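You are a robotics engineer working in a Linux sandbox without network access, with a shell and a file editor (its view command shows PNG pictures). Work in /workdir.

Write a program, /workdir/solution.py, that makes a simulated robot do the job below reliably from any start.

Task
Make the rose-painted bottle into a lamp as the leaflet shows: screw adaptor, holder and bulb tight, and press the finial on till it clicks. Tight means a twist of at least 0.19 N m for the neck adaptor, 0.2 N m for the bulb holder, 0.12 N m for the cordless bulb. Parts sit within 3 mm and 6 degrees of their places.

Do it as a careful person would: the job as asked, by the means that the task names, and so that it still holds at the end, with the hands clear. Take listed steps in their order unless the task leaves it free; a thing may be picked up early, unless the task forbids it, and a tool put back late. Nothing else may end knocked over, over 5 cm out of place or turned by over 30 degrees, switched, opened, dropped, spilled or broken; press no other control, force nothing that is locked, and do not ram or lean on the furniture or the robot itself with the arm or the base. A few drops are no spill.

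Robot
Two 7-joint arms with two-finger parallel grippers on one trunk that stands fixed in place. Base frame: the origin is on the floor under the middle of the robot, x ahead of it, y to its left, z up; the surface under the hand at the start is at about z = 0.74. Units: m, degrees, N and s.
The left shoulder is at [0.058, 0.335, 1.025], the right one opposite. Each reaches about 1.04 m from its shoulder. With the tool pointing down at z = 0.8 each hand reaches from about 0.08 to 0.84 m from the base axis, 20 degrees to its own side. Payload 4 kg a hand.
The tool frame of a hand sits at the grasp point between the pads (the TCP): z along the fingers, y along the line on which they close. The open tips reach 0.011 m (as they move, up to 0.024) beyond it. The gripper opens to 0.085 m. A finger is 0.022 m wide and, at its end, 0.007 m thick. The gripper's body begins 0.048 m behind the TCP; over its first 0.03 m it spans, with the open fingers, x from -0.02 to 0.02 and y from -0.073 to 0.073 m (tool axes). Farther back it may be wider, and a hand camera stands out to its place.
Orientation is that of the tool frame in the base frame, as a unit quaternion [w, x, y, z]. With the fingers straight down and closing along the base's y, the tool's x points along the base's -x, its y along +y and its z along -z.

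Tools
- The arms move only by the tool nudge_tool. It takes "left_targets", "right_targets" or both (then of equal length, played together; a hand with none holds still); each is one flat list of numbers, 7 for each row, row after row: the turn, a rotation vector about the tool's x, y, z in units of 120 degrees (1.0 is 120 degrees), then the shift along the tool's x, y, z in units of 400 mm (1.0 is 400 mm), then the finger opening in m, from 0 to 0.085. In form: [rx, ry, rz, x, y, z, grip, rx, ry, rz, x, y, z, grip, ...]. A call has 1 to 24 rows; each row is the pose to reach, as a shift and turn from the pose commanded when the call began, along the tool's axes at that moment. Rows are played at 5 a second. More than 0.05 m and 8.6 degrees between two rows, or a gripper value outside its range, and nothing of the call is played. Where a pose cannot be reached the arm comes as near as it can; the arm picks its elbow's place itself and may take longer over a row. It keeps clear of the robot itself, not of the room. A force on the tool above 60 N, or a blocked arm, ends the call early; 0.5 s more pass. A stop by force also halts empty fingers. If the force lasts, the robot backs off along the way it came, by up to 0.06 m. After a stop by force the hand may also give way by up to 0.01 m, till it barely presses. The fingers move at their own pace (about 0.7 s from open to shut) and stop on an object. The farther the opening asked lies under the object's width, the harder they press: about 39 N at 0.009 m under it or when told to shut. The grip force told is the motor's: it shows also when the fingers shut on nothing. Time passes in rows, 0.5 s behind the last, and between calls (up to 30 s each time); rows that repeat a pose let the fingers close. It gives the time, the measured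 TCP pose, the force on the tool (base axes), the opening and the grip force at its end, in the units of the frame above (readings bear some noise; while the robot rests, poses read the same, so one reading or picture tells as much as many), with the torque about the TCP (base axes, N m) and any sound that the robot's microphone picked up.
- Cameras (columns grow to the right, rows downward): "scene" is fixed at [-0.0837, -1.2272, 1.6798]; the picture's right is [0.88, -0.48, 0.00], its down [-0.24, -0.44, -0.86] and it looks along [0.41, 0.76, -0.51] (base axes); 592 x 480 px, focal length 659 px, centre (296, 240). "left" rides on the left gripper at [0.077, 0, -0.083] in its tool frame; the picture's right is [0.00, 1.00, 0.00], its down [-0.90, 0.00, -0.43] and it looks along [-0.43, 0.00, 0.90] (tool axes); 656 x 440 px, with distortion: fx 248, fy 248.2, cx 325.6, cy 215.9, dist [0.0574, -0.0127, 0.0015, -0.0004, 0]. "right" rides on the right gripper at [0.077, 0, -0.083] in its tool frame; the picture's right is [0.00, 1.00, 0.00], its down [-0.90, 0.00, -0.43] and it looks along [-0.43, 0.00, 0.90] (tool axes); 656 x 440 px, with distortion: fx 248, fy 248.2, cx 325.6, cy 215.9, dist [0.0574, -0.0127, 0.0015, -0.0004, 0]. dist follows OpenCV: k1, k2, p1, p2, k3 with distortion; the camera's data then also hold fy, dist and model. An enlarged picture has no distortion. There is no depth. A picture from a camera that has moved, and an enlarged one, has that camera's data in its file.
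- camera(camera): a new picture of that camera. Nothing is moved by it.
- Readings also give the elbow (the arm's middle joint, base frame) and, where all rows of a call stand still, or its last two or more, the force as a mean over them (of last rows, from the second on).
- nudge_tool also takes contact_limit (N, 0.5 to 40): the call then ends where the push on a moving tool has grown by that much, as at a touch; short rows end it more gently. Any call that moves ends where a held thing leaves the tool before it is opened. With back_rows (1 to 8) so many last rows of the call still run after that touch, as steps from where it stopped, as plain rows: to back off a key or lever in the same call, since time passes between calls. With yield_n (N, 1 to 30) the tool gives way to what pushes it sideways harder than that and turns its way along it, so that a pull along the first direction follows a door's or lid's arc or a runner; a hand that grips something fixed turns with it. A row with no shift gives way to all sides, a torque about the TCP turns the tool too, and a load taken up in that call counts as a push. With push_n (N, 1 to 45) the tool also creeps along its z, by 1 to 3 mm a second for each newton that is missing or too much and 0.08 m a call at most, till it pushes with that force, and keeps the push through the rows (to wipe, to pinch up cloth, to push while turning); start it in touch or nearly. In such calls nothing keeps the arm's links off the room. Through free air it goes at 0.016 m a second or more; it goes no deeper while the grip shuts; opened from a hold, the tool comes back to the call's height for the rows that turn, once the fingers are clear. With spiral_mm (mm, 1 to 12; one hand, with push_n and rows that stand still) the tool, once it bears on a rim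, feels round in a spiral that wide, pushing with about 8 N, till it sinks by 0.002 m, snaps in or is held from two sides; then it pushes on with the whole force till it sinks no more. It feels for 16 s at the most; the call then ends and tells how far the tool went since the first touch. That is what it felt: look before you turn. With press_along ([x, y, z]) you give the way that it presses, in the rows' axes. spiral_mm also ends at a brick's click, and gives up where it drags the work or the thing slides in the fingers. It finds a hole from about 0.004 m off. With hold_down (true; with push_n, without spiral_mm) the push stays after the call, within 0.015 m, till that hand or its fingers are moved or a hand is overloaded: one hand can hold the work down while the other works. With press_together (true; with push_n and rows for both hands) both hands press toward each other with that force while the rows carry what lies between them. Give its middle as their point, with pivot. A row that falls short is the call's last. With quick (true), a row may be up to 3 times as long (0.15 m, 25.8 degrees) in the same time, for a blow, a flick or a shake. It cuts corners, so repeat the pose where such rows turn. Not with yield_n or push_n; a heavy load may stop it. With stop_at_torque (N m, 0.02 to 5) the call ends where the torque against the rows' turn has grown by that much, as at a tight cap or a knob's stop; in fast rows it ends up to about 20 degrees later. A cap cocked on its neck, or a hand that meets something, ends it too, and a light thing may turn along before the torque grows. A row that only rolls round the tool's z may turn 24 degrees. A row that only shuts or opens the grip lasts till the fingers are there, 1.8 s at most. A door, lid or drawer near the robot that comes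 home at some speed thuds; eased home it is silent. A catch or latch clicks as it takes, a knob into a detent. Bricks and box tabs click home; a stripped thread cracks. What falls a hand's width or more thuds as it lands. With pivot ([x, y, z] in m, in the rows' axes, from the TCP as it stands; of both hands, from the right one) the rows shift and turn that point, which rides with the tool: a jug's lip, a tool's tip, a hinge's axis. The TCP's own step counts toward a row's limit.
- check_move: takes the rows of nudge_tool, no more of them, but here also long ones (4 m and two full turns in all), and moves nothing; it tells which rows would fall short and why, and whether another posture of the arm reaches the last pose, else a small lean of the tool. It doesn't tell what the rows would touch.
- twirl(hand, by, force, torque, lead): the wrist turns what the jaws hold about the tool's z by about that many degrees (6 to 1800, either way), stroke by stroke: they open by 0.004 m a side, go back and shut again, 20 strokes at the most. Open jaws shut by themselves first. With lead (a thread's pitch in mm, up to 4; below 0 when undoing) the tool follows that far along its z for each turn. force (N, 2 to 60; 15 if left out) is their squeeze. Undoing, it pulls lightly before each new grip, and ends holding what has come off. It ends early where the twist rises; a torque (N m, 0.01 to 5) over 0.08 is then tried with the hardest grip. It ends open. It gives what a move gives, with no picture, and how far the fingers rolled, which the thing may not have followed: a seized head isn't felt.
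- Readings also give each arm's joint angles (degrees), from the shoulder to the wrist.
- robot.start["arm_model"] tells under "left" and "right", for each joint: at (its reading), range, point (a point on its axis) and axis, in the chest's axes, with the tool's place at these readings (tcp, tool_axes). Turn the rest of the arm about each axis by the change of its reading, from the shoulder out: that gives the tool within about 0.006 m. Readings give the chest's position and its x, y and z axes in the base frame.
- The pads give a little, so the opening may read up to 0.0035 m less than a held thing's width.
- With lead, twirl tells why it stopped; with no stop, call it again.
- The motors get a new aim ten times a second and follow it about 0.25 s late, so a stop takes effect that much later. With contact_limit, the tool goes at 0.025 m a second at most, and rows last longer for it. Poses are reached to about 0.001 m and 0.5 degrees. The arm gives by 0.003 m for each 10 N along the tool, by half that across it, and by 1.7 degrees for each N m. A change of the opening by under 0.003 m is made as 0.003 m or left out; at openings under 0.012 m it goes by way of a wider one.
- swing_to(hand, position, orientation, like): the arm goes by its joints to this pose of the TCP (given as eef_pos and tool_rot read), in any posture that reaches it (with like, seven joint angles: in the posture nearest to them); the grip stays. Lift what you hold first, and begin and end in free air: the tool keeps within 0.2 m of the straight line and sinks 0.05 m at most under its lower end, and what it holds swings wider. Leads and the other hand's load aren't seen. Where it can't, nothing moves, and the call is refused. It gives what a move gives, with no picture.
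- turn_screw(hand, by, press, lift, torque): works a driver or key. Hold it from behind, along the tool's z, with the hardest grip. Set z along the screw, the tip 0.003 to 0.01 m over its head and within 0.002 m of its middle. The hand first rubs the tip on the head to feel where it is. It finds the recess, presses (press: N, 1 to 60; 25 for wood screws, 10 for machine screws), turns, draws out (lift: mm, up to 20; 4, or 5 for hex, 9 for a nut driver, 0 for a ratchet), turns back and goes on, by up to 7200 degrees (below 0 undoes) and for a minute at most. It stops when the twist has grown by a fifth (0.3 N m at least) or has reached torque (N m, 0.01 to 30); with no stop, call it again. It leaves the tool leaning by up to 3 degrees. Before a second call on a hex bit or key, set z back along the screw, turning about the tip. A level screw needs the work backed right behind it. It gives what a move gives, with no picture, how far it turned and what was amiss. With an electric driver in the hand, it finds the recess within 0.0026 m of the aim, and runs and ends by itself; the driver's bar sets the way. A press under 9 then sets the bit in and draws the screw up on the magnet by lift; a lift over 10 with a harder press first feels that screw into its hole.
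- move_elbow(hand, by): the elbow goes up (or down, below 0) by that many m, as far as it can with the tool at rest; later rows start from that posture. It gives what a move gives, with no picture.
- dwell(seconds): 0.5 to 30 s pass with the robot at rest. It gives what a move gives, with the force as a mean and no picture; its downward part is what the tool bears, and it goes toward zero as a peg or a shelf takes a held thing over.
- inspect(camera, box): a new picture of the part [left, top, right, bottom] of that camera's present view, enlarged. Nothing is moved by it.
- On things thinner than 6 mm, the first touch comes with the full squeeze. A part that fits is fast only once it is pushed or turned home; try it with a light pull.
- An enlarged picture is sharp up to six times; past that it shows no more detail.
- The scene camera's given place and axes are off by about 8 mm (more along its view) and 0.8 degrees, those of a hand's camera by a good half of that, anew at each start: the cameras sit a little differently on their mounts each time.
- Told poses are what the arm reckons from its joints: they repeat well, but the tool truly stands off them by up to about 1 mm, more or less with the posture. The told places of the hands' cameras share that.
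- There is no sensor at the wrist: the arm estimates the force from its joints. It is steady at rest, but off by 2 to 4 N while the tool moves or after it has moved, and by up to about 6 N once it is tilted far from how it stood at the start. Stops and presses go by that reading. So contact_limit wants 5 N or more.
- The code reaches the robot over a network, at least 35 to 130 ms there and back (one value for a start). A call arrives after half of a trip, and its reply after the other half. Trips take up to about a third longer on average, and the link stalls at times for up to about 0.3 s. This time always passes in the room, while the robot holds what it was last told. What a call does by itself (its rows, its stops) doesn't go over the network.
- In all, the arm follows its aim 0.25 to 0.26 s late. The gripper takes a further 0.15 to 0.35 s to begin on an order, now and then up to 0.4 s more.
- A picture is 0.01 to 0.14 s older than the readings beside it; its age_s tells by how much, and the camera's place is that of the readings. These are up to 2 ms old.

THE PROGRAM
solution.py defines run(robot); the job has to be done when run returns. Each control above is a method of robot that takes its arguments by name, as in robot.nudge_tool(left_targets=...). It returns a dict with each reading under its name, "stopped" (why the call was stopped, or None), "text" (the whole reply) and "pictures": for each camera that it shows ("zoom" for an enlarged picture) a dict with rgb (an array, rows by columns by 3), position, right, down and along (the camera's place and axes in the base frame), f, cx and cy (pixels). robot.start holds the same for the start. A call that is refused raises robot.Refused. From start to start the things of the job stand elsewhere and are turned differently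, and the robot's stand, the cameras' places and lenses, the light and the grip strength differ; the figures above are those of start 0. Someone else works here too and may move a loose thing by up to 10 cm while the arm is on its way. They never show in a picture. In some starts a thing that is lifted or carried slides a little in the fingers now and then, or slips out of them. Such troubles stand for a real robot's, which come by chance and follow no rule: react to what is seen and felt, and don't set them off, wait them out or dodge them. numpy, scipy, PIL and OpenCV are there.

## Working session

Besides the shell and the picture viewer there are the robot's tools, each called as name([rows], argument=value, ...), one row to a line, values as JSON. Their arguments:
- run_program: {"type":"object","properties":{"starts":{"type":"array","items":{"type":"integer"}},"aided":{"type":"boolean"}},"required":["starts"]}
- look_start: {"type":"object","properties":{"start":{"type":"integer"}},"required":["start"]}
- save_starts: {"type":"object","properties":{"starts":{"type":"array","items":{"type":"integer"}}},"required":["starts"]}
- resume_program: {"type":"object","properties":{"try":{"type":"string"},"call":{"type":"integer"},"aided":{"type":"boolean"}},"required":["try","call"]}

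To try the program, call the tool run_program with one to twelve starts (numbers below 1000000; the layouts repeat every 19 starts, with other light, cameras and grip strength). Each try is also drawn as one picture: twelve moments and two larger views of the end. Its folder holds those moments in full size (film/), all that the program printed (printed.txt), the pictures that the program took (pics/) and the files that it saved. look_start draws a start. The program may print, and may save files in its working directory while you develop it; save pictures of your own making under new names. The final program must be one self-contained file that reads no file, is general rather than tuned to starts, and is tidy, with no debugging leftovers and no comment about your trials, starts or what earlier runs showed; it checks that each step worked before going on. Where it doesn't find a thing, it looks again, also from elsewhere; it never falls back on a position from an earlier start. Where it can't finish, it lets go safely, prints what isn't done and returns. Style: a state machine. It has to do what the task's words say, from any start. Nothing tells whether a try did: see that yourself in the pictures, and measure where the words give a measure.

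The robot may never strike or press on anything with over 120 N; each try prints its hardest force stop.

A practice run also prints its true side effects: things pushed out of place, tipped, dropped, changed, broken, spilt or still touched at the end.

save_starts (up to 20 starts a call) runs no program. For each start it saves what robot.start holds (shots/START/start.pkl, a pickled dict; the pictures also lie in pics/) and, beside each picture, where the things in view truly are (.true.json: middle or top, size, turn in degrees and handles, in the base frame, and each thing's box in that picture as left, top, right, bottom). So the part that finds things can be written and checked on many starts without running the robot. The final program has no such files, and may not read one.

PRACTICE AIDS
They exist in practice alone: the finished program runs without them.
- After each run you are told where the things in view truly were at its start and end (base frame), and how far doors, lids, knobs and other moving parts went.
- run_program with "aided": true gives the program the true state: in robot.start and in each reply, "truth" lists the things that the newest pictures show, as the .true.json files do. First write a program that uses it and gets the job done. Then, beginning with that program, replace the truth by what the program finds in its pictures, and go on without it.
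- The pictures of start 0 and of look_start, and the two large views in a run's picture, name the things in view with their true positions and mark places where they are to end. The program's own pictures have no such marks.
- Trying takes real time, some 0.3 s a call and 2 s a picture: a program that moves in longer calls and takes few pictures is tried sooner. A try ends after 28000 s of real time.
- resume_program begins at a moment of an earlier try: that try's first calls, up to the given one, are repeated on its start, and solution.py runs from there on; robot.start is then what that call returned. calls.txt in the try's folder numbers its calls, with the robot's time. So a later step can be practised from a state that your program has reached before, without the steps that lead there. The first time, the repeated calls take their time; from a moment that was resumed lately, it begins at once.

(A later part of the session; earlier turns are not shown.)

```bash
cd /workdir; cat src/g_world.py src/h_arm.py
```

```text
# ---------------------------------------------------------------- what is known of the table

class Part:
    """One part of the kit: its pose (None while unknown or in a hand), whether it has its place in the lamp,
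    and where to look for it first."""

    def __init__(self, kind):
        self.kind, self.pose, self.mounted, self.hint = kind, None, False, None

    @property
    def middle(self):
        return apply(self.pose, self.kind.middle)


class World:
    """The board, the parts, and the heights of all other things on the table, which are called clutter."""
    CORNER, CELLS, STEP, TALLEST = np.array([0.0, -0.9, TABLE]), (120, 180, 45), 0.01, 0.27
    TRUNK = placed([Box((-400, -120, 0), (70, 120, 2000))], np.eye(4))

    def __init__(self, kinds):
        self.parts, self.board, self.field, self.sounds = [Part(kind) for kind in kinds], None, -1, ''
        self.map_clutter([])

    def body(self, without=(), near=None):
        """The solids of board and parts, or of those parts that are near a point."""
        found = [] if self.board is None else placed(BOARD, self.board)
        for part in self.parts:
            if part.pose is not None and part not in without and (near is None or norm(part.middle - near) < 0.17):
                found += part.kind.at(part.pose)
        return found

    def ground(self, points):
        on_board = (np.abs(apply(inv(self.board), points)[..., :2]) < BOARD[0].high[:2]).all(-1)
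        return np.where(on_board, BOARD_TOP, TABLE)

    def room(self, points, without=()):
        """Distance of points from the table and all known things."""
        return np.minimum(clearance(self.body(without) + self.TRUNK, points), points[..., 2] - TABLE)

    def clutter(self, points):
        """Distance of points from the clutter, below 0 inside it."""
        cells = np.moveaxis((points - self.CORNER) / self.STEP, -1, 0)
        return ndimage.map_coordinates(self.field, cells, order=1, mode='nearest')

    def map_clutter(self, views):
        """What has not been seen through, down to the bare table or a known part, is clutter, and so is all behind it."""
        points = self.CORNER + np.moveaxis(np.indices(self.CELLS), 0, -1) * self.STEP
        front = 0.2 if self.board is None else self.board[0, 3] + BOARD[0].low[0]
        solid = (self.field < 0) & (points[..., 0] > front) & (points[..., 2] < TABLE + self.TALLEST)
        for view in views:
            known = view.cover([apply(part.pose, part.kind.skin) for part in self.parts if part.pose is not None])
            bare = cv2.morphologyEx((view.tones['table'] > 0.5).astype(np.float32), cv2.MORPH_OPEN, np.ones((7, 7)))
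            bare = cv2.morphologyEx(np.maximum(bare, cv2.dilate(known, np.ones((9, 9)))), cv2.MORPH_CLOSE, np.ones((37, 37)))
            pixels, seen = view.sees(points[solid])
            solid[solid] = seen * sample(bare, pixels) < 0.5
        solid = np.logical_and.accumulate(solid, 2)
        solid = np.logical_or.accumulate(ndimage.binary_opening(solid, np.ones((3, 3, 1))), 0)
        self.field = (ndimage.distance_transform_edt(~solid) - ndimage.distance_transform_edt(solid)) * self.STEP

    def free_spots(self, near, count=3):
        """Places on the board with the most room round them, not far from a point."""
        spots = apply(self.board, grid((0.1, 0.28, 0), 0.02))
        room = np.minimum(clearance(self.body()[1:], spots + 0.015 * UP, 0.2), self.clutter(spots))
        return spots[np.argsort(0.08 * norm(flat(spots - near)) - np.minimum(room, 0.09) - 0.1 * room)[:count]]

    def settle(self):
        """Sets the lamp back on the board, so that errors of height do not add up."""
        foot = self.parts[-1]
        if foot.mounted:
            self.relocate(foot, pose(flat(foot.middle) + BOARD_TOP * UP))

    def relocate(self, part, T):
        """Takes over a measured pose. The lamp moves as a whole and stays upright."""
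        if not part.mounted:
            part.pose = T if part.kind.sides else levelled(T)
            return
        spin = bearing((T @ inv(part.pose))[:3, 0]) if part.kind.sides else 0
        change = shifted(turned(np.eye(4), rot(UP, spin), part.middle), apply(T, part.kind.middle) - part.middle)
        for other in self.parts:
            if other.mounted:
                other.pose = change @ other.pose
# ---------------------------------------------------------------- the arms

class Trouble(Exception):
    """A step went wrong."""


class Lost(Trouble):
    """A part is not where it was."""

    def __init__(self, part):
        super().__init__(f'the {part.kind.name} is not where it was')
        self.part = part


class Arm:
    """One arm with its hand and camera: readings, straight moves, pictures, and free paths through the air."""
    SWIVELS, FLIPS = np.radians(np.arange(-100, 101, 20)), np.array([1.0, -1.0])
    SIDE_RAYS = np.array([0.25 * unit(heading(a) - 0.55 * UP) for a in range(0, 360, 15)])
    MARGIN = 0.025

    def __init__(self, robot, name, world):
        self.robot, self.name, self.world, self.other = robot, name, world, None
        self.side = 1 if name == 'left' else -1
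        self.chain = Chain(robot.start['arm_model'][name], np.array(robot.start['chest position']))
        self.lens = robot.start['pictures'][name]
        self.mount, self.wood, self.bias = MOUNT, (0, 0), np.zeros(3)
        self.asked, self.grip, self.part, self.hold = WIDE, None, None, None
        self.random = np.random.default_rng(0)
        self.read(robot.start)

    def read(self, reply):
        position, turn, self.q, self.opening, self.force, self.moment = (np.array(reply[f'{self.name}_{key}'], float) for key in (
            'eef_pos', 'tool_rot', 'joint angles', 'opening', 'ft_force', 'moment'))
        self.pose = pose(position + self.bias, Rotation.from_quat(np.roll(turn, -1)).as_matrix())

    def call(self, control, **arguments):
        reply = getattr(self.robot, control)(**arguments)
        self.read(reply)
        self.other.read(reply)
        self.world.sounds += str(reply.get('heard', ''))
        return reply

    # Straight moves

    def play(self, rows, base, **options):
        """Plays tool poses as rows from the base pose; returns why the call was stopped, if it was."""
        steps = [np.r_[rotvec(D[:3, :3]) / 120, D[:3, 3] / 0.4, self.asked] for D in inv(base) @ np.array(rows)]
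        return self.call('nudge_tool', **{f'{self.name}_targets': np.concatenate(steps).round(6).tolist()}, **options)['stopped']

    def slide(self, goal, row=0.03, **options):
        """Moves the tool along a straight line in rows of at most this length; returns why it was stopped, if it was."""
        distance, turn = apart(self.pose, goal)
        count = int(max(distance / row, turn / 7)) + 1
        rows = [between(self.pose, goal, k / count) for k in range(count + 1)]
        for k in range(0, count, 24):
            stopped = self.play(rows[k + 1:k + 25], rows[k], **options)
            if stopped:
                return stopped
        return None

    def move(self, goal, within=3 * MM, row=0.03):
        """Moves the tool through free air, and corrects what is left over."""
        for _ in range(4):
            stopped = self.slide(goal, row)
            if stopped:
                raise Trouble(f'the {self.name} arm was stopped: {stopped}')
            distance, turn = apart(self.pose, goal)
            if distance < within and turn < 0.3 + within / MM / 2:
                return
        if distance > within + 2 * MM or turn > 3:
            raise Trouble(f'the {self.name} arm falls short')

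    def feel(self, goal, row=5 * MM, limit=6):
        """Moves the tool till it touches something; returns how far it is short of the goal."""
        way, free = unit(goal[:3, 3] - self.pose[:3, 3]), self.force
        for _ in range(3):
            stopped = self.slide(goal, row, contact_limit=limit)
            short = float((goal[:3, 3] - self.pose[:3, 3]) @ way)
            if self.dropped():
                raise Trouble('it slipped out of the hand')
            if not stopped or short < MM or (free - self.force) @ way > limit / 2:
                break
        return short

    # The hand

    def set_opening(self, opening):
        self.asked = opening
        self.play([self.pose], self.pose)

    def pinches(self):
        """Whether the shut fingers stand as far apart as the grasp is wide."""
        return -min(8 * MM, 0.7 * self.grip.width) < self.opening - self.grip.width < 3 * MM

    def dropped(self):
        return self.part is not None and not self.pinches()

    def take(self, grip, tool):
        """Comes down the tool's axis to a grasp and shuts the hand."""
        self.travel(tool @ along(-min(grip.stand_off, apart(self.pose, tool)[0])), self.q)
        self.grip = grip
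        if self.feel(tool) > 2 * MM:
            raise Trouble('the hand meets something')
        if apart(self.pose, tool)[0] > 0.4 * MM:
            self.slide(tool)
        self.set_opening(0.0)
        print('grasp', self.opening / MM, self.force)
        if not self.pinches():
            raise Trouble('the grasp missed')

    def let_go(self):
        """Opens the hand and draws it back from its grasp."""
        grip, self.grip, self.part = self.grip, None, None
        self.set_opening(grip.opening)
        self.slide(self.pose @ along(-grip.stand_off), row=0.015)

    # Pictures

    def shoot(self, box):
        """An enlarged picture, once the arm has come to rest; its camera's data give the tool's pose more finely than the readings."""
        self.call('dwell', seconds=0.5)
        picture = self.robot.inspect(camera=self.name, box=[int(edge) for edge in box])['pictures']['zoom']
        axes = Rotation.from_matrix(np.c_[picture['right'], picture['down'], picture['along']]).as_matrix()
        tool = pose(picture['position'], axes) @ inv(MOUNT)
        self.bias, self.pose = self.bias + tool[:3, 3] - self.pose[:3, 3], tool
        return picture

    def frame(self, points):
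        """The box of the camera's picture that holds the points (tool frame)."""
        local = apply(inv(MOUNT), points)
        pixels = self.lens['f'] * local[:, :2] / np.maximum(local[:, 2:], 0.03) + (self.lens['cx'], self.lens['cy'])
        size = np.array(self.lens['rgb'].shape[1::-1])
        half = np.clip(np.ptp(pixels, axis=0) / 2 + 18, 37, size / 2)
        middle = np.clip((pixels.min(0) + pixels.max(0)) / 2, half, size - half)
        return np.r_[middle - half, middle + half]

    def own(self):
        """The solids of the hand and of what it holds, in the tool frame."""
        if self.part is None:
            return hand_solids(self.asked)
        return hand_solids(self.opening) + self.part.kind.at(self.hold)

    def look(self, points=None):
        """A view of the points, or a wide view."""
        picture = self.shoot((106, 0, 546, 298) if points is None else self.frame(apply(inv(self.pose), points)))
        return View(picture, self.pose @ self.mount, moved(self.own(), self.pose), self.wood)

    def look_at_load(self):
        """A view, in the tool frame, of the part in the hand."""
        picture = self.shoot(self.frame(apply(self.hold, self.part.kind.skin)))
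        return View(picture, self.mount, hand_solids(self.opening), self.wood)

    # Clearance

    def balls(self):
        """Balls (x, y, z, radius) that fill the hand and what it holds, in the tool frame."""
        if self.part is None:
            return hand_balls(self.asked)
        return np.concatenate([hand_balls(self.opening), self.part.kind.balls(self.hold)])

    def body(self):
        """The whole arm as an obstacle."""
        balls, links = self.balls(), np.concatenate([self.chain.forward(self.q)[1], self.chain.column])
        return [(Balls(balls[balls[:, 3] > 4 * MM]), self.pose), (Balls(np.c_[links, np.full(len(links), LINK_RADIUS)]), np.eye(4))]

    def room(self, centres, radii, shy=True, without=()):
        """The clearance of balls from things, and with shy from the other arm, which is given a wider berth."""
        room = np.minimum(self.world.room(centres, without), self.world.clutter(centres) + 0.01)
        if shy:
            room = np.minimum(room, clearance(self.other.body(), centres, 0.13) - 0.02)
        return room - radii

    def arm_room(self, T, links, shy=True):
        """The clearance of the links from things, and of wrist and hand from the arm's own column and upper arm."""
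        hand = apply(T, [(0, 0, -0.02), (0, 0, -0.1), (0.06, 0, -0.11), (0, 0, -0.19)])
        near = np.concatenate([np.broadcast_to(self.chain.column, links.shape[:-2] + (5, 3)), links[..., :4, :]], -2)
        own = norm(np.concatenate([hand, links[..., 9:, :]], -2)[..., None, :] - near[..., None, :, :]).min((-1, -2)) - 2 * LINK_RADIUS
        return np.minimum(own, self.room(links, LINK_RADIUS, shy).min(-1))

    def posture_room(self, q):
        (T, links), balls = self.chain.forward(q), self.balls()
        return np.minimum(self.arm_room(T, links), self.room(apply(T, balls[:, :3]), balls[:, 3]).min(-1))

    # Postures and paths

    def postures(self, paths, shy=True, haste=0.4):
        """For each short path of tool poses (paths, poses, 4, 4): the best posture for its first pose, and that one's cost."""
        q, room = self.chain.inverse(paths[:, None, None], self.SWIVELS[:, None, None], self.FLIPS[:, None])
        room = np.where(np.abs(q - q[..., :1, :]).max((-1, -2)) < 75, room.min(-1), -1)
        bent = np.abs(q[..., [1, 5]]).min((-1, -2))
        q = q[..., 0, :]
        cost = np.where(room > 2, 2 * ramp(-room, -25, 0) ** 2 + 0.5 * ramp(-bent, -25, 0) + haste * np.abs(q - self.q).max(-1) / 90
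                        + 0.3 * (self.SWIVELS[:, None] - 0.4 * self.side) ** 2, np.inf)
        able = np.isfinite(cost)
        if able.any():
            gap = self.arm_room(*self.chain.forward(q[able]), shy)
            cost[able] += np.where(gap > -0.02, 4 * ramp(-gap, -0.04, 0.02) ** 2, np.inf)
        cost, q = cost.reshape(len(paths), -1), q.reshape(len(paths), -1, 7)
        return q[np.arange(len(paths)), cost.argmin(1)], cost.min(1)

    def reaches(self, tools, q):
        """Which tool poses the arm reaches by a short move from a posture."""
        swivel, flip = self.chain.manner(q)
        found, room = self.chain.inverse(tools[..., None, :, :], swivel + np.array([-0.2, 0, 0.2]), flip)
        return ((room > 3) & (np.abs(found - q).max(-1) < 60)).any(-1)

    def route(self, goal, margin=MARGIN):
        """Postures from the present one to the goal, with free straight joint moves between them; if need be, with less margin."""
        ends = np.array([self.q, goal])
        nodes = [ends]
        for q in ends:
            T = self.chain.forward(q)[0]
            retreats = (np.zeros(3), -0.08 * T[:3, 2], 0.1 * unit(flat(self.chain.shoulder - T[:3, 3])))
            rises = np.array([h * UP + back for h in (0, 0.05, 0.12, 0.25) for back in retreats][1:])
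            raised, room = self.chain.inverse(shifted(T, rises), *self.chain.manner(q))
            nodes.append(raised[room > 2])
        spread = np.array([25, 20, 20, 20, 25, 25, 25]) * self.random.normal(size=(150, 7)) * self.random.uniform(0.5, 1.8, (150, 1))
        between_ends = self.q + self.random.uniform(0, 1, (150, 1)) * (goal - self.q) + spread - (0, 12, 0, 0, 0, 0, 0)
        nodes = np.concatenate(nodes + [between_ends.clip(self.chain.low + 5, self.chain.high - 5)])
        end_room = self.posture_room(ends)

        def free(q):
            slack = end_room[:, None] - 3 * MM + 0.6 * MM * np.maximum(np.abs(q - ends[:, None])[..., :6].max(-1) - 3, 0)
            return self.posture_room(q) >= np.minimum(margin, slack.min(0))

        nodes = nodes[free(nodes)]
        lengths = cdist(nodes, nodes, 'chebyshev') + 0.3 * cdist(nodes, nodes) + 20
        checked = set()
        for _ in range(400):
            before = dijkstra(lengths, indices=0, return_predecessors=True)[1]
            if before[1] < 0:
                break
            path = [1]
            while path[0]:
                path.insert(0, before[path[0]])
            for a, b in zip(path, path[1:]):
                if (a, b) not in checked and not free(np.linspace(nodes[a], nodes[b], 2 + int(np.abs(nodes[a] - nodes[b]).max() / 2))).all():
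                    lengths[a, b] = lengths[b, a] = np.inf
                    break
                checked.add((a, b))
            else:
                return nodes[path]
        if margin < 6 * MM:
            raise Trouble(f'the {self.name} arm finds no free way')
        return self.route(goal, margin - 5 * MM)

    def pieces(self, start, end):
        """A straight joint move, cut so that the tool keeps close to a straight line in each piece."""
        line = self.chain.forward(np.linspace(start, end, 11))[0][:, :3, 3]
        if norm(line - np.linspace(line[0], line[-1], 11)).max() < 0.1 and line[:, 2].min() > line[[0, -1], 2].min() - 0.025:
            return [end]
        return self.pieces(start, (start + end) / 2) + self.pieces((start + end) / 2, end)

    def travel(self, goal, like):
        """Goes round all obstacles to a tool pose, in the manner of a posture."""
        q, room = self.chain.inverse(goal, *self.chain.manner(like))
        q = q if room > 1 else like
        line = np.array([between(self.pose, goal, share) for share in np.linspace(0, 1, 9)])
        balls = self.balls()
        if np.abs(q - self.q).max() < 45:
            room = self.room(apply(line, balls[:, :3]), balls[:, 3]).min(-1)
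            if self.reaches(line, self.q).all() and room.min() > min(room[0] - MM, room[-1] - MM, self.MARGIN):
                return self.move(goal)
        route = self.route(q)
        stops = [stop for a, b in zip(route, route[1:]) for stop in self.pieces(a, b)]
        for stop in stops:
            self.swing(stop, goal if stop is stops[-1] else None)

    def swing(self, q, T=None):
        """Goes by the joints to a posture, or to a tool pose near it; in two halves if the whole is refused."""
        T = self.chain.forward(q)[0] if T is None else T
        try:
            stopped = self.call('swing_to', hand=self.name, position=(T[:3, 3] - self.bias).tolist(), like=q.tolist(),
                                orientation=np.roll(Rotation.from_matrix(T[:3, :3]).as_quat(), 1).tolist())['stopped']
        except self.robot.Refused:
            if np.abs(q - self.q).max() < 25:
                return self.move(T)
            self.swing((self.q + q) / 2)
            return self.swing(q, T)
        if stopped:
            raise Trouble(f'the {self.name} arm was stopped: {stopped}')

    def go_to_best(self, tools, costs=0):
        """Travels to the most convenient of several tool poses."""
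        balls = self.balls()
        q, cost = self.postures(tools[:, None])
        room = self.room(apply(tools, balls[:, :3]), balls[:, 3]).min(-1)
        cost = cost + costs + np.where(room > 0.01, 5 * ramp(-room, -2 * self.MARGIN, 0), np.inf)
        if not np.isfinite(cost.min()):
            raise Trouble(f'the {self.name} arm cannot reach there')
        self.travel(tools[cost.argmin()], q[cost.argmin()])

    def park(self, aside=0.52):
        """Takes the arm out of the other one's way."""
        place = np.array([0.33, aside * self.side, 1.1])
        if norm(self.pose[:3, 3] - place) > 0.05:
            self.go_to_best(np.array([pose(place, rot(UP, yaw) @ DOWN) for yaw in range(0, 360, 20)]))

    def face(self, point, rays, costs):
        """Brings the camera to where its wide view has a point in the middle, at the end of one of the rays."""
        sight, spins = unit(MOUNT[:3, :3] @ (0, -0.25, 1)), [rot(UP, yaw) @ DOWN for yaw in range(0, 360, 30)]
        tools = [pose(point - ray, align(R @ sight, ray) @ R) @ pose(-MOUNT[:3, 3]) for ray in rays for R in spins]
        self.go_to_best(np.array(tools), np.repeat(costs, len(spins)))

    def overlook(self, point, height):
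        """A wide view of the table round a point, from about this far above it."""
        ways = list(itertools.product((0, 0.1), (-15, 0, 15, 30, 45)))
        out = unit(flat(point - self.chain.shoulder))
        self.face(point, [(height + higher) * (np.tan(np.radians(lean)) * out - UP) for higher, lean in ways],
                  [(lean / 25) ** 2 + 30 * higher for higher, lean in ways])
        return self.look()

    def side_views(self, points):
        """Two views of the points from the side, at about a right angle to each other."""
        middle, rays, views = points.mean(0), self.SIDE_RAYS, []
        for _ in range(2):
            alike = sum(unit(flat(rays)) @ unit(flat(middle - view.camera[:3, 3])) for view in views)
            self.face(middle, rays, np.zeros(len(rays)) + 8 * alike ** 2)
            views.append(self.look(points))
        return views
```

```bash
cd /workdir; cat src/i_plan.py src/f_chain.py; cat dev/z_dev.py dev/ev.py dev/ref.py /tmp/r.py
```

```text
# ---------------------------------------------------------------- grasps

ROUND, SQUARE, TWO_WAYS = range(0, 360, 15), range(0, 360, 90), (0, 180)
ANY_TILT = range(-165, 181, 15)
STAND_OFF, LIFT, HOVER = 0.04, 0.06, 0.012


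class Grip:
    """Ways to pinch a part at a point (mm): the width there, the opening to come with, how far the fingertips may go past
    the point, and the tool's tilts and yaws in the part's frame. A tilt above 0 puts the camera on top."""

    def __init__(self, kind, point, width, opening, bites, tilts=ANY_TILT, yaws=ROUND, stand_off=STAND_OFF):
        self.kind, self.point, self.width, self.opening = kind, np.array(point) * MM, width * MM, opening * MM
        self.bites, self.tilts, self.yaws, self.stand_off = bites, tilts, yaws, stand_off

    def choices(self):
        """Tool poses in the part's frame (yaws, choices, 4, 4), and the cost and the tilt of each choice."""
        tools, costs, tilts = [], [], []
        for tilt, bite, aside in itertools.product(self.tilts, self.bites, (0, -4, 4)):
            R = rot(Y, tilt) @ DOWN
            tool = pose(self.point - R @ (aside * MM, 0, tip(self.width) - bite * MM), R)
            balls = np.concatenate([hand_balls(self.opening), hand_balls(self.width)[PAD_BALLS:]])
            path = pose(R=rot(UP, self.yaws[0])) @ np.array([tool @ along(-back) for back in (0, 0.015, 0.03)])
            if (clearance(self.kind.body, apply(path, balls[:, :3])) - balls[:, 3]).min() > 1.5 * MM:
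                tools.append(tool)
                costs.append(1.5 * (1 - bite / max(self.bites)) ** 2 + 0.1 * abs(aside))
                tilts.append(tilt)
        return np.array([pose(R=rot(UP, yaw)) @ np.array(tools) for yaw in self.yaws]), np.array(costs), np.array(tilts)


GRIPS = [
    Grip(BOTTLE, (0, 0, 142), 26.5, 50, (18,), range(-30, 46, 15)),
    Grip(BOTTLE, (0, 0, 62), 58, 85, (12, 17, 22), (45, 60, 75, 90, 105, -60, -75, -90)),
    Grip(ADAPTOR, (0, 0, 8.5), 35, 49, (5, 8, 11)),
    Grip(DISH, (0, 0, 5.5), 42, 54, (2, 3, 4.3)),
    Grip(BLACK_BEAD, (0, 0, 6.5), 29, 41, (2.5, 4, 5.3)),
    Grip(WHITE_BEAD, (0, 0, 6.5), 29, 41, (2.5, 4, 5.3)),
    Grip(BASE, (0, 36.25, 13), 9.5, 22, (3, 5, 7.5), yaws=SQUARE),
    Grip(BASE, (0, -36.25, 13), 9.5, 22, (3, 5, 7.5), yaws=SQUARE),
    Grip(HOLDER, (0, 0, 26), 30, 42, (4, 7, 10)),
    Grip(BULB, (0, 0, 35.3), 35, 48, (5, 8, 11)),
    Grip(PANEL, (0, 0, 79), 3, 17, (8, 12), yaws=(90, 270)),
    Grip(PANEL, (0, 0, 60), 64, 78, (0.7,), (90,), yaws=TWO_WAYS),
    Grip(ROOF, (0, 0, 28), 22, 36, (3, 5, 7.5)),
    Grip(FINIAL, (0, 0, 16), 20, 32, (2.5, 4, 6, 8)),
]


def hand_cost(world, tools, grip, without=()):
    """The cost of coming to each tool pose with the open hand and closing it there: 0 with ample room, infinite with none."""
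    wide, shut = hand_balls(grip.opening), hand_balls(grip.width)[:PAD_BALLS]
    balls = np.concatenate([shut, wide] + [wide[PAD_BALLS - 8:] - (0, 0, back, 0) for back in (0.02, 0.04)])
    behind = np.maximum(tip(grip.width) - np.r_[shut[:, 2], wide[:, 2], np.tile(wide[PAD_BALLS - 8:, 2], 2)], 0)
    cost = np.full(len(tools), np.inf)
    able = (world.room(apply(tools, shut[:, :3]), without) - shut[:, 3]).min(-1, initial=1) > 0.6 * MM
    centres = apply(tools[able], balls[:, :3])
    tight = (world.room(centres, without) - balls[:, 3] - 0.02 * behind).min(-1, initial=1)
    ample = ((world.room(centres + 5 * MM * UP, without) - balls[:, 3]) / (5 * MM + 0.1 * behind)).min(-1, initial=1)
    clutter = (world.clutter(centres) - balls[:, 3]).min(-1, initial=1)
    cost[able] = np.where(tight > 0.5 * MM, 4 * (1 - ample) ** 2 + 40 * np.maximum(0.01 - clutter, 0), np.inf)
    return cost


def place_costs(arm, grip, tools, rise, shy=False, haste=0.0, without=()):
    """For tool poses at which a part sits in its place: the posture at the given height over it, and the cost."""
    cost = hand_cost(arm.world, tools, grip, without) + 0.3 * (angle(tools[:, :3, 2], -UP) / 45) ** 2 + 1.5 * np.maximum(-tools[:, 2, 0], 0)
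    q, able = np.zeros((len(tools), 7)), np.isfinite(cost)
    if able.any():
        paths = np.stack([shifted(tools[able], (rise + 0.01) * UP), tools[able], tools[able] @ along(-STAND_OFF)], 1)
        q[able], effort = arm.postures(paths, shy, haste)
        cost[able] += effort
        if shy:
            balls = hand_balls(grip.opening)
            room = (clearance(arm.other.body(), apply(paths, balls[:, :3]), 0.13) - balls[:, 3]).min((-1, -2))
            cost[able] += np.where(room > 0.02, 4 * ramp(-room, -0.06, -0.02), np.inf)
    return q, cost


Way = collections.namedtuple('Way', 'cost arm grip tool q')


def best_way(arms, part, seats, rise, haste=0.3, avoid=()):
    """The best arm and grasp (tool pose in the part's frame) to take a part and bring it to one of its seats."""
    world, best = arms[0].world, Way(np.inf, *[None] * 4)
    gap = world.room(apply(part.pose, part.kind.skin), [part]).min()
    rested = shifted(part.pose, -np.clip(gap, -3 * MM, 3 * MM) * UP * (part.kind is not PANEL))
    for grip in (grip for grip in GRIPS if grip.kind is part.kind):
        tools, costs, tilts = grip.choices
        picks = rested @ tools
        lean = angle(picks[..., :3, 2], -UP)
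        cost = np.where(lean < 62, costs + 0.6 * (lean / 45) ** 2, np.inf)
        for failed in avoid:
            cost += 2 * (angle(picks[..., :3, 0], failed[:3, 0]) < 25)
        able = np.isfinite(cost)
        cost[able] += hand_cost(world, picks[able], grip, [part])
        able = np.isfinite(cost).any(0)
        some = seats[::1 + len(seats) // 8, None] @ tools[0, able]
        cost[:, able] += 0.5 * hand_cost(world, some.reshape(-1, 4, 4), grip, [part]).reshape(some.shape[:2]).min(0)
        short = [(yaw, np.flatnonzero(tilts == tilt)[cost[yaw, tilts == tilt].argmin()]) for yaw in range(len(tools)) for tilt in set(tilts)]
        short = sorted((k for k in short if np.isfinite(cost[k])), key=lambda k: cost[k])[:120]
        for arm in arms if short else ():
            at = np.array([picks[k] for k in short])
            q, effort = arm.postures(np.stack([at @ along(-STAND_OFF), at, shifted(at, LIFT * UP)], 1), False, haste)
            placing = {}
            for n in np.argsort(effort + [cost[k] for k in short]):
                k = short[n]
                if effort[n] + cost[k] < best.cost:
                    if k[1] not in placing:
                        placing[k[1]] = place_costs(arm, grip, seats @ tools[0, k[1]], rise)[1].min()
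                    if effort[n] + cost[k] + placing[k[1]] < best.cost:
                        best = Way(effort[n] + cost[k] + placing[k[1]], arm, grip, tools[k], q[n])
    return best


def vantages(arm, base, like, points, others):
    """Two tool poses near the base pose that show the points well and from different sides, the nearer one last."""
    shifts = grid((0.06, 0.06, 0.03), 0.03) + 0.03 * UP
    tools, balls = shifted(base, shifts), arm.balls()

    def room(poses):
        return arm.room(apply(poses, balls[:, :3]), balls[:, 3]).min(-1)

    least = min(room(base) - MM, 0.015)
    local = apply(np.linalg.inv(tools), points)
    sight = apply(inv(arm.mount), local)
    seen = (np.abs(sight[..., :2]) < sight[..., 2:] * (1.0, 0.75)).all(-1)
    seen &= ~hidden(arm.own(), local.reshape(-1, 3), arm.mount[:3, 3]).reshape(seen.shape)
    eyes = (tools @ arm.mount)[:, :3, 3]
    worth = np.array([(mask & ~hidden(others, points, eye)).mean() for mask, eye in zip(seen, eyes)])
    able = arm.reaches(tools, like) & (np.minimum(room(tools), room(shifted(base, shifts / 2))) > least) | (norm(shifts) == 0)
    worth = worth / max(worth.max(), 0.1) + arm.random.uniform(0, 0.05, len(worth))
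    last = np.where(able, worth - 4 * norm(shifts), -9).argmax()
    able &= room(shifted(base, (shifts + shifts[last]) / 2)) > least
    parallax = angle(eyes - points.mean(0), eyes[last] - points.mean(0))
    first = np.where(able, worth * (0.4 + 0.6 * ramp(parallax, 0, 25)) - 1.5 * norm(shifts), -9).argmax()
    return tools[[first, last]]
# ---------------------------------------------------------------- kinematics

LINK_RADIUS = 0.055


class Chain:
    """Kinematics of one arm. Stretched upright, its joints turn about z, y, z, y, z, y, z."""
    AXES = (2, 1, 2, 1, 2, 1, 2)

    def __init__(self, model, chest):
        R, t, points, signs = np.eye(3), np.zeros(3), [], []
        for at, p, a, k in zip(model['at'], model['point'], model['axis'], self.AXES):
            points.append(R @ p + t)
            signs.append(np.sign((R @ a)[k]))
            Q = rot(a, -at)
            R, t = R @ Q, R @ (p - Q @ p) + t
        self.points = np.array(points + [R @ model['tcp'] + t]) + chest
        self.signs = np.array(signs)
        self.tool = R @ np.array(model['tool_axes']).T
        self.low, self.high = np.array(model['range']).T
        self.shoulder = np.array([*self.points[0, :2], self.points[1, 2]])
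        self.upper, self.fore, self.hand = np.diff(self.points[[1, 3, 5, 7], 2])
        self.column = self.shoulder - np.outer(np.linspace(0, 0.25, 5), UP)

    def forward(self, q):
        """For joint angles (..., 7; degrees): the tool's pose, and points along upper arm and forearm."""
        a = np.radians(q) * self.signs
        R, P = np.eye(3), [np.broadcast_to(self.points[0], a.shape[:-1] + (3,))]
        for i, k in enumerate(self.AXES):
            R = R @ turns(k, a[..., i])
            P.append(P[-1] + R @ (self.points[i + 1] - self.points[i]))
        T = shifted(np.eye(4), P[7])
        T[..., :3, :3] = R @ self.tool
        return T, np.stack([P[i] + share * (P[i + 2] - P[i]) for i in (1, 3) for share in (0.2, 0.4, 0.6, 0.8, 1)], -2)

    def _solve(self, wrist, R, swivel, flip):
        reach = wrist - self.shoulder
        bend = np.arccos(np.clip((norm(reach) ** 2 - self.upper ** 2 - self.fore ** 2) / (2 * self.upper * self.fore), -1, 1))
        lift = np.arctan2(self.fore * np.sin(bend), self.upper + self.fore * np.cos(bend))[..., None]
        ahead = unit(reach)
        side = unit(np.cross(UP, ahead))
        out = np.cos(swivel)[..., None] * np.cross(ahead, side) + np.sin(swivel)[..., None] * side
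        y, z = np.cross(out, ahead), np.cos(lift) * ahead + np.sin(lift) * out
        upper = np.stack([np.cross(y, z), y, z], -1)
        rest = np.swapaxes(upper @ turns(1, bend), -1, -2) @ R @ self.tool.T

        def euler(M, s):
            return [np.arctan2(s * M[..., 1, 2], s * M[..., 0, 2]), s * np.arccos(np.clip(M[..., 2, 2], -1, 1)),
                    np.arctan2(s * M[..., 2, 1], -s * M[..., 2, 0])]
        return np.degrees(np.stack(euler(upper, 1) + [bend] + euler(rest, flip), -1)) * self.signs

    def inverse(self, T, swivel, flip):
        """Joint angles for tool poses, the elbow's swivel (radians from straight up) and the wrist's side (1 or -1), and the
        room to the nearest joint limit (degrees; below 0 there is no solution). All arguments broadcast."""
        p, R = T[..., :3, 3], T[..., :3, :3]
        shape = np.broadcast_shapes(p.shape[:-1], np.shape(swivel), np.shape(flip))
        wrist = np.broadcast_to(p - self.hand * R[..., 2], shape + (3,))
        for _ in range(3):
            q = self._solve(wrist, R, np.broadcast_to(swivel, shape), flip)
            miss = p - self.forward(q)[0][..., :3, 3]
            wrist = wrist + miss
        return q, np.where(norm(miss) < 0.003, np.minimum(q - self.low, self.high - q).min(-1), -1.0)

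    def manner(self, q):
        """The elbow's swivel and the wrist's side in a posture."""
        a = np.radians(q) * self.signs
        upper = turns(2, a[0]) @ turns(1, a[1]) @ turns(2, a[2])
        ahead = unit(self.upper * upper[:, 2] + self.fore * (upper @ turns(1, a[3]))[:, 2])
        side = unit(np.cross(UP, ahead))
        return np.arctan2(upper[:, 2] @ side, upper[:, 2] @ np.cross(ahead, side)), np.copysign(1, a[5])

# ======== DEV ONLY ========
import pickle, time, base64, zlib, traceback, os
np.set_printoptions(precision=2, suppress=True, linewidth=200)
class Log:
    def __init__(s, robot):
        s.r=robot; s.start=robot.start; s.Refused=robot.Refused; s.n=SNAP['n'] if SNAP else 0; s.t=0; s.truth=[]; s.recent=[]; s.pics=0; s.wait=0
    def __getattr__(s, name):
        def f(**kw):
            t0=time.time(); s.n+=1
            try: r=getattr(s.r,name)(**kw); s.wait+=time.time()-t0
            except s.Refused as e:
                s.n-=1; say('REFUSED',name,e,{k:np.round(v,3).tolist() if isinstance(v,list) else v for k,v in kw.items()},[a.q.tolist() for a in JOB[0].arms]); raise
            s.t=r.get('t',s.t)
            if r.get('truth'): s.truth=r['truth']; s.recent=r['truth'] if name=='inspect' else s.recent
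            if name in('inspect','camera'): s.pics+=1
            extra=[l for l in r['text'].split('\n') if l and not l.startswith(('t:','left_','right_','chest','stopped','truth')) and 'joints allow' not in l] if name not in('inspect','camera') else []
            if r.get('stopped') or extra or VERBOSE:
                h=kw.get('hand') or kw.get('camera') or ('left' if 'left_targets' in kw else 'right')
                say(name,h,'STOP' if r.get('stopped') else '',(r.get('stopped') or '')[:150],extra,r.get(h+'_eef_pos'),'F',r.get(h+'_ft_force'),'M',r.get(h+'_moment'),'o',r.get(h+'_opening'))
            return r
        return f
VERBOSE=False
_print=print
def say(*a):
    with open('log.txt','a') as f: _print(f'[{LOG.n} {LOG.t:.0f}s]',*[round(float(x),2) if isinstance(x,float) else x for x in a],file=f)
def print(*a):
    say('PRINT',*a)
    if len(a)==1: _print(f'[{LOG.n} {LOG.t:.0f}s]',*a,flush=True)
def overlay(view,body,others=()):
    im=(255*(view.rgb/255.)**0.7).astype(np.uint8); pts,n,rim=contour(body,view,others,300)
    for p,r in zip(view.project(pts),rim): cv2.circle(im,(int(round(p[0])),int(round(p[1]))),1,(255,0,0) if r else (0,255,255),-1)
    return im
def save(name,ims): cv2.imwrite(f'o{LOG.n:04d}_{name.replace(" ","_")}.jpg',np.hstack(ims)[...,::-1])
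def true_of(kind,p):
    c=[t for t in LOG.truth if kind.name.split()[-1] in t['name'].split()[-1]]
    if not c: return ''
    t=min(c,key=lambda t:norm(p-t['centre'])); return f"true-fit {(t['centre']-p)*1e3} tilt {t['tilt']} yaw {t['yaw']}"
_match=match; LAST={}
def match(kind,starts,views,slack,tilt,reach,others=(),held=False):
    f=_match(kind,starts,views,slack,tilt,reach,others,held); LAST.update(kind=kind,views=views,others=others,fit=f,start=starts[0],all=LAST.get('all',[])[-3:]+[f]); return f
def wrap(cls,name,after):
    old=getattr(cls,name)
    def new(self,*a,**k):
        before=dict(hold=a[0].hold if a and isinstance(a[0],Arm) else None)
        try: r=old(self,*a,**k)
        except Trouble:
            after(self,None,before,*a); raise
        after(self,r,before,*a); return r
    setattr(cls,name,new)
def after_refit(job,f,b,part,views):
    others=job.world.body([part],part.middle)
    m=apply(f.pose,part.kind.middle); d=(m-part.middle)*1e3
    say(' fit',part.kind.name,len(views),'score',f.score,f.points,'moved',d,'tilt',angle(f.pose[:3,2],UP),'yaw',bearing(f.pose[:3,0]),'spread',f.spread*1e3,true_of(part.kind,m))
    save(part.kind.name,[overlay(v,part.kind.at(f.pose),others) for v in views])
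    if KEEP or f.score<0.5: pickle.dump(dict(kind=part.kind.name,pose=f.pose,start=part.pose,index=job.world.parts.index(part),poses=[(p.pose,p.mounted) for p in job.world.parts],board=job.world.board,own=[[(type(s).__name__,s.low,s.high,T) for s,T in v.own] for v in views],held=[(a.part.kind.name,a.hold) for a in job.arms if a.part],views=[(v.rgb,v.f,v.centre,v.camera,v.wood) for v in views],truth=LOG.truth),open(f'v{LOG.n:04d}_{job.world.parts.index(part)}.pkl','wb'))
def after_hold(job,r,b,arm):
    if arm.dropped(): return say(' hold DROPPED',float(arm.opening)*1e3)
    k=LAST['kind']; f=next((f for f in LAST['all'] if f.pose is arm.hold),LAST['fit']); d=(apply(f.pose,k.middle)-apply(b['hold'],k.middle))*1e3
    say(' hold',k.name,len(LAST['views']),'score',f.score,f.points,'moved',d,'turned',rotvec(f.pose[:3,:3]@b['hold'][:3,:3].T),'o',float(arm.opening)*1e3,'middle',apply(f.pose,k.middle)*1e3)
    save('hold_'+k.name,[overlay(v,k.at(f.pose)) for v in LAST['views']])
    if KEEP or f.score<0.6 or norm(d)>1.5 or len(LAST['views'])>1: pickle.dump(dict(kind=k.name,pose=f.pose,start=b['hold'],opening=arm.opening,pinch=arm.grip.point,views=[(v.rgb,v.f,v.centre,v.camera,v.wood) for v in LAST['views']]),open(f'h{LOG.n:04d}.pkl','wb'))
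_search=search
def search(kind,views,world,low,high,tilt,count=8):
    t0=time.time(); f=_search(kind,views,world,low,high,tilt,count)
    if world.parts and JOB[0].troubles or f.score<0.65:
        say(' search',kind.name,tilt,'score',float(f.score),None if f.pose is None else (apply(f.pose,kind.middle)*1e3,angle(f.pose[:3,2],UP)),'cpu',time.time()-t0)
        if f.pose is not None and JOB[0].troubles: save(f'search_{kind.name}_{tilt}',[overlay(v,kind.at(f.pose)) for v in views[-3:]])
    return f
JOB=[None]
KEEP=False
wrap(Job,'refit',after_refit); wrap(Job,'check_hold',after_hold)
_best=best_way
def best_way(arms,part,*a,**k):
    t0=time.time(); w=_best(arms,part,*a,**k)
    if w.arm: T=part.pose@w.tool; say(' way',part.kind.name,w.arm.name,'cost',float(w.cost),'lean',float(angle(T[:3,2],-UP)),'tilt',float(angle(w.tool[:3,2],-UP)*np.sign(w.tool[2,0]+1e-6)),'q',w.q.round(),'cpu',time.time()-t0)
    return w
_cal=calibrate
def calibrate(p,o):
    M,g,s=_cal(p,o); F=inv(MOUNT)@M; say(' calibrate',s,np.radians(rotvec(F[:3,:3]))*1e3,F[:3,3]*1e3); return M,g,s
_route=Arm.route
def route(self,goal,margin=0.025):
    t0=time.time(); r=_route(self,goal,margin)
    if margin<0.024: say(' LOWMARGIN',self.name,margin*1e3)
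    if len(r)>2 or time.time()-t0>1: say(' route',self.name,len(r),'cpu',time.time()-t0)
    return r
Arm.route=route
ALL=GRIPS+[s.thread.grip for s in STEPS if s.thread]+[STEADY_GRIP]+PRESS_GRIPS+SHIFT_GRIPS
def snapshot(job,state):
    W=job.world; arm=lambda a:None if a is None else job.arms.index(a)
    plain={k:v for k,v in vars(job).items() if k not in('robot','world','arms','arm','missing') and not callable(v)}
    d=dict(n=LOG.n,sounds=W.sounds,state=state,plain=plain,arm=arm(job.arm),missing=None if job.missing is None else W.parts.index(job.missing),board=W.board,
        heights=(W.field<0).sum(2).astype(np.uint8),parts=[{k:v for k,v in vars(p).items() if k!='kind'} for p in W.parts],
        arms=[dict(q=a.q,pose=a.pose,opening=a.opening,mount=a.mount,wood=a.wood,bias=a.bias,asked=a.asked,grip=None if a.grip is None else ALL.index(a.grip),hold=a.hold,part=None if a.part is None else W.parts.index(a.part)) for a in job.arms],
        start={**{k:v for k,v in LOG.start.items() if k not in('pictures','truth','text')},'pictures':{h:{**{k:v for k,v in LOG.start['pictures'][h].items()},'rgb':np.zeros((440,656,3),np.uint8)} for h in('left','right')}})
    open(f's{LOG.n:04d}_{job.index}_{state}.snap','wb').write(zlib.compress(pickle.dumps(d)))
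def restore(job,d):
    W=job.world
    if 'helper' in d:
        for i,a in enumerate(d['arms']): a['asked']=a['grip']; a['grip']=d['grip']+(d['grip']>10) if a['part'] is not None else None
        for p,v in zip(W.parts,d['parts']):
            if v['pose'] is not None and p.kind in(PANEL,BASE): v['pose']=v['pose']@pose(R=rot(UP,90))
        d['parts'][-1]['mounted']=True; d['missing']=None
    vars(job).update(d['plain']); job.arm=job.arms[d['arm'] or 0]; W.board=d['board']; W.sounds=d.get('sounds',''); job.missing=None if d['missing'] is None else W.parts[d['missing']]
    solid=np.arange(W.CELLS[2])<d['heights'][...,None]; W.field=(ndimage.distance_transform_edt(~solid)-ndimage.distance_transform_edt(solid))*W.STEP
    for p,v in zip(W.parts,d['parts']): vars(p).update(v)
    for a,v in zip(job.arms,d['arms']): vars(a).update(v); a.part=None if v['part'] is None else W.parts[v['part']]; a.grip=None if v['grip'] is None else ALL[v['grip']]
def report(job):
    T={t['name']+str(t['centre']):t for t in LOG.recent}.values()
    for t in T: say('TRUE',t['name'],t['centre'],t.get('yaw'),t.get('tilt'))
def experiment(job): return 'go on'
STOP_AT=None
def run(robot):
    global LOG
    LOG=Log(robot); t0=time.time()
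    if SNAP: LOG.start=SNAP['start']
    job=JOB[0]=Job(LOG); first=SNAP['state'] if SNAP else 'survey'
    if SNAP: restore(job,SNAP); job.arms[0].call('dwell',seconds=0.5)
    def staged(name,old):
        def new():
            if LOG.n and (not SNAP or LOG.n>SNAP['n']+1): snapshot(job,name)
            if STOP_AT==(job.index,name): return None
            say('==',name,job.index,job.part.kind.name if job.index<len(STEPS) else '',f'real {time.time()-t0:.0f} wait {LOG.wait:.0f}')
            try: r=old()
            except ValueError: say(traceback.format_exc()); raise
            if name=='survey': say('parts',[(p.kind.name,p.middle.round(3).tolist() if p.pose is not None else None) for p in job.world.parts if p.kind is not PANEL])
            return r
        return new
    for name in STATES: setattr(job,name,staged(name,getattr(job,name)))
    if first!='survey': job.survey=getattr(job,first)
    try:
        if experiment(job)=='go on': job.run()
    except Exception: traceback.print_exc(file=__import__('sys').stdout)
    if LOG.start.get('truth') is not None or LOG.truth: report(job)
    print(f'END index {job.index} real {time.time()-t0:.0f} wait {LOG.wait:.0f} pics {LOG.pics}')
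STATES=[n for n in('survey','find','pick','place','screw','press','check','recover','finish','centre','find_lamp','set_down','give_up') if hasattr(Job,n)]
exec(open('/workdir/dev/ref.py').read())
import re,inspect as I_
def cases(run):
    """(call, state snapshot name, arm name, line) for two-view fits in pick/place"""
    d=glob.glob(f'/workdir/runs/{run}*')[0]; snaps=sorted(os.path.basename(f) for f in glob.glob(d+'/s*.snap')); arm=None; state=None
    for l in open(d+'/log.txt'):
        m=re.match(r'\[(\d+) \d+s\] == (\w+) (\d+)',l)
        if m: state=f's{int(m[1]):04d}_{m[3]}_{m[2]}.snap'
        m=re.search(r' way .*? (left|right) cost',l)
        if m: arm=m[1]
        m=re.match(r'\[(\d+) \d+s\]  (fit|hold) ([a-z ]+) (\d) score (\S+)',l)
        if m and state in snaps: yield int(m[1]),state,arm,m[2],m[3],int(m[4]),l
def views_at(run,call,job,arm,n,own=None):
    F=sorted(glob.glob(f'/workdir/runs/{run}*/pics/*_zoom.png'),key=lambda f:int(os.path.basename(f).split('_')[0])); I=inspects(run,0,9999); k=I.index(call); V=[]
    for f in F[k-n+1:k+1]:
        p=loadpic(f[:-4]); tool=told(p)@inv(MOUNT); V.append(View(p,tool@arm.mount,moved(own or arm.own(),tool),arm.wood))
    return V
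exec(open('/workdir/dev/prof.py').read())
def pk(run,name):
    d=pickle.load(open(glob.glob(f'/workdir/runs/{run}*/{name}.pkl')[0],'rb')); V=[]
    for rgb,f,c,cam,wood in d['views']:
        v=View(dict(rgb=rgb,f=f,cx=c[0]+.5,cy=c[1]+.5),cam,hand_solids(d['opening']) if 'opening' in d else (),wood); V.append(v)
    return d,V
import zlib
def snap(run,pat): return pickle.loads(zlib.decompress(open(sorted(glob.glob(f'/workdir/runs/{run}*/{pat}'))[0],'rb').read()))
def raw(run,k,hand,S=None):
    S=S or snap(run,'s*.snap'); a=S['arms'][hand=='left']
    p=loadpic(sorted(glob.glob(f'/workdir/runs/{run}*/pics/*zoom.png'))[k][:-4]); return View(p,told(p)@inv(MOUNT)@a['mount'],(),a['wood'])
class Fake:
    Refused=KeyError
    def __init__(s,start): s.start=start
ALL=GRIPS+[s.thread.grip for s in STEPS if s.thread]+[STEADY_GRIP]+PRESS_GRIPS+SHIFT_GRIPS
def restore(job,d):
    W=job.world
    if 'helper' in d:
        for i,a in enumerate(d['arms']): a['asked']=a['grip']; a['grip']=d['grip']+(d['grip']>10) if a['part'] is not None else None
        for p,v in zip(W.parts,d['parts']):
            if v['pose'] is not None and p.kind in(PANEL,BASE): v['pose']=v['pose']@pose(R=rot(UP,90))
        d['parts'][-1]['mounted']=True; d['missing']=None
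    vars(job).update(d['plain']); job.arm=job.arms[d['arm'] or 0]; W.board=d['board']; job.missing=None if d['missing'] is None else W.parts[d['missing']]
    solid=np.arange(W.CELLS[2])<d['heights'][...,None]; W.field=(ndimage.distance_transform_edt(~solid)-ndimage.distance_transform_edt(solid))*W.STEP
    for p,v in zip(W.parts,d['parts']): vars(p).update(v)
    for a,v in zip(job.arms,d['arms']): vars(a).update(v); a.part=None if v['part'] is None else W.parts[v['part']]; a.grip=None if v['grip'] is None else ALL[v['grip']]
def job_of(run,pat):
    d=snap(run,pat); job=Job(Fake(d['start'])); restore(job,d); return job
def callview(run,call,job=None,hand=None):
    """the View of inspect call number `call`"""
    F=sorted(glob.glob(f'/workdir/runs/{run}*/pics/*_zoom.png'),key=lambda f:int(os.path.basename(f).split('_')[0])); I=inspects(run,0,9999); p=loadpic(F[I.index(call)-len(I)][:-4])
    snaps=sorted(glob.glob(f'/workdir/runs/{run}*/s*.snap')); job=job or job_of(run,os.path.basename([s for s in snaps if int(os.path.basename(s)[1:5])<call][-1]))
    tool=told(p)@inv(MOUNT); a=job.arms[(hand or p['camera'])=='left'] if (hand or 'camera' in p) else job.arm
    return View(p,tool@a.mount,moved(a.own(),tool),a.wood)
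def inspects(run,a,b): return [int(l.split()[0]) for l in open(glob.glob(f'/workdir/runs/{run}*/calls.txt')[0]) if 'inspect' in l and a<=int(l.split()[0])<=b]
exec(open('/workdir/dev/ev.py').read())
C=pickle.load(open('/workdir/dev/holdcases.pkl','rb')); K={s.kind.name:s.kind for s in STEPS}
for c in C:
    k=K[c['kind']]; v=View(loadpic(c['pic']),c['mount'],hand_solids(c['opening']),c['wood'])
    H=shifted(c['start'],c['d'][1]*MM*Y) if c['first'] else c['start']
    f=match_load(k,H,[v]); d=(apply(f.pose,k.middle)-apply(H,k.middle))/MM; t=rotvec(f.pose[:3,:3]@H[:3,:3].T)
    o=c['d']*(1,not c['first'],1)
    big=lambda d,t:norm(d)>.9 or norm(t)>2 or abs(d[1])>.35
    if (big(d,t) or big(o,c['t']) and not(k is HOLDER and c['first']) or f.score<.65) and not(k is HOLDER and not c['first'] and norm(o)<1): print(c['run'][2:],c['call'],c['kind'],'1st' if c['first'] else '2nd','old',o.round(1),c['t'].round(1),'new',d.round(1),t.round(1),round(f.score,2))
```

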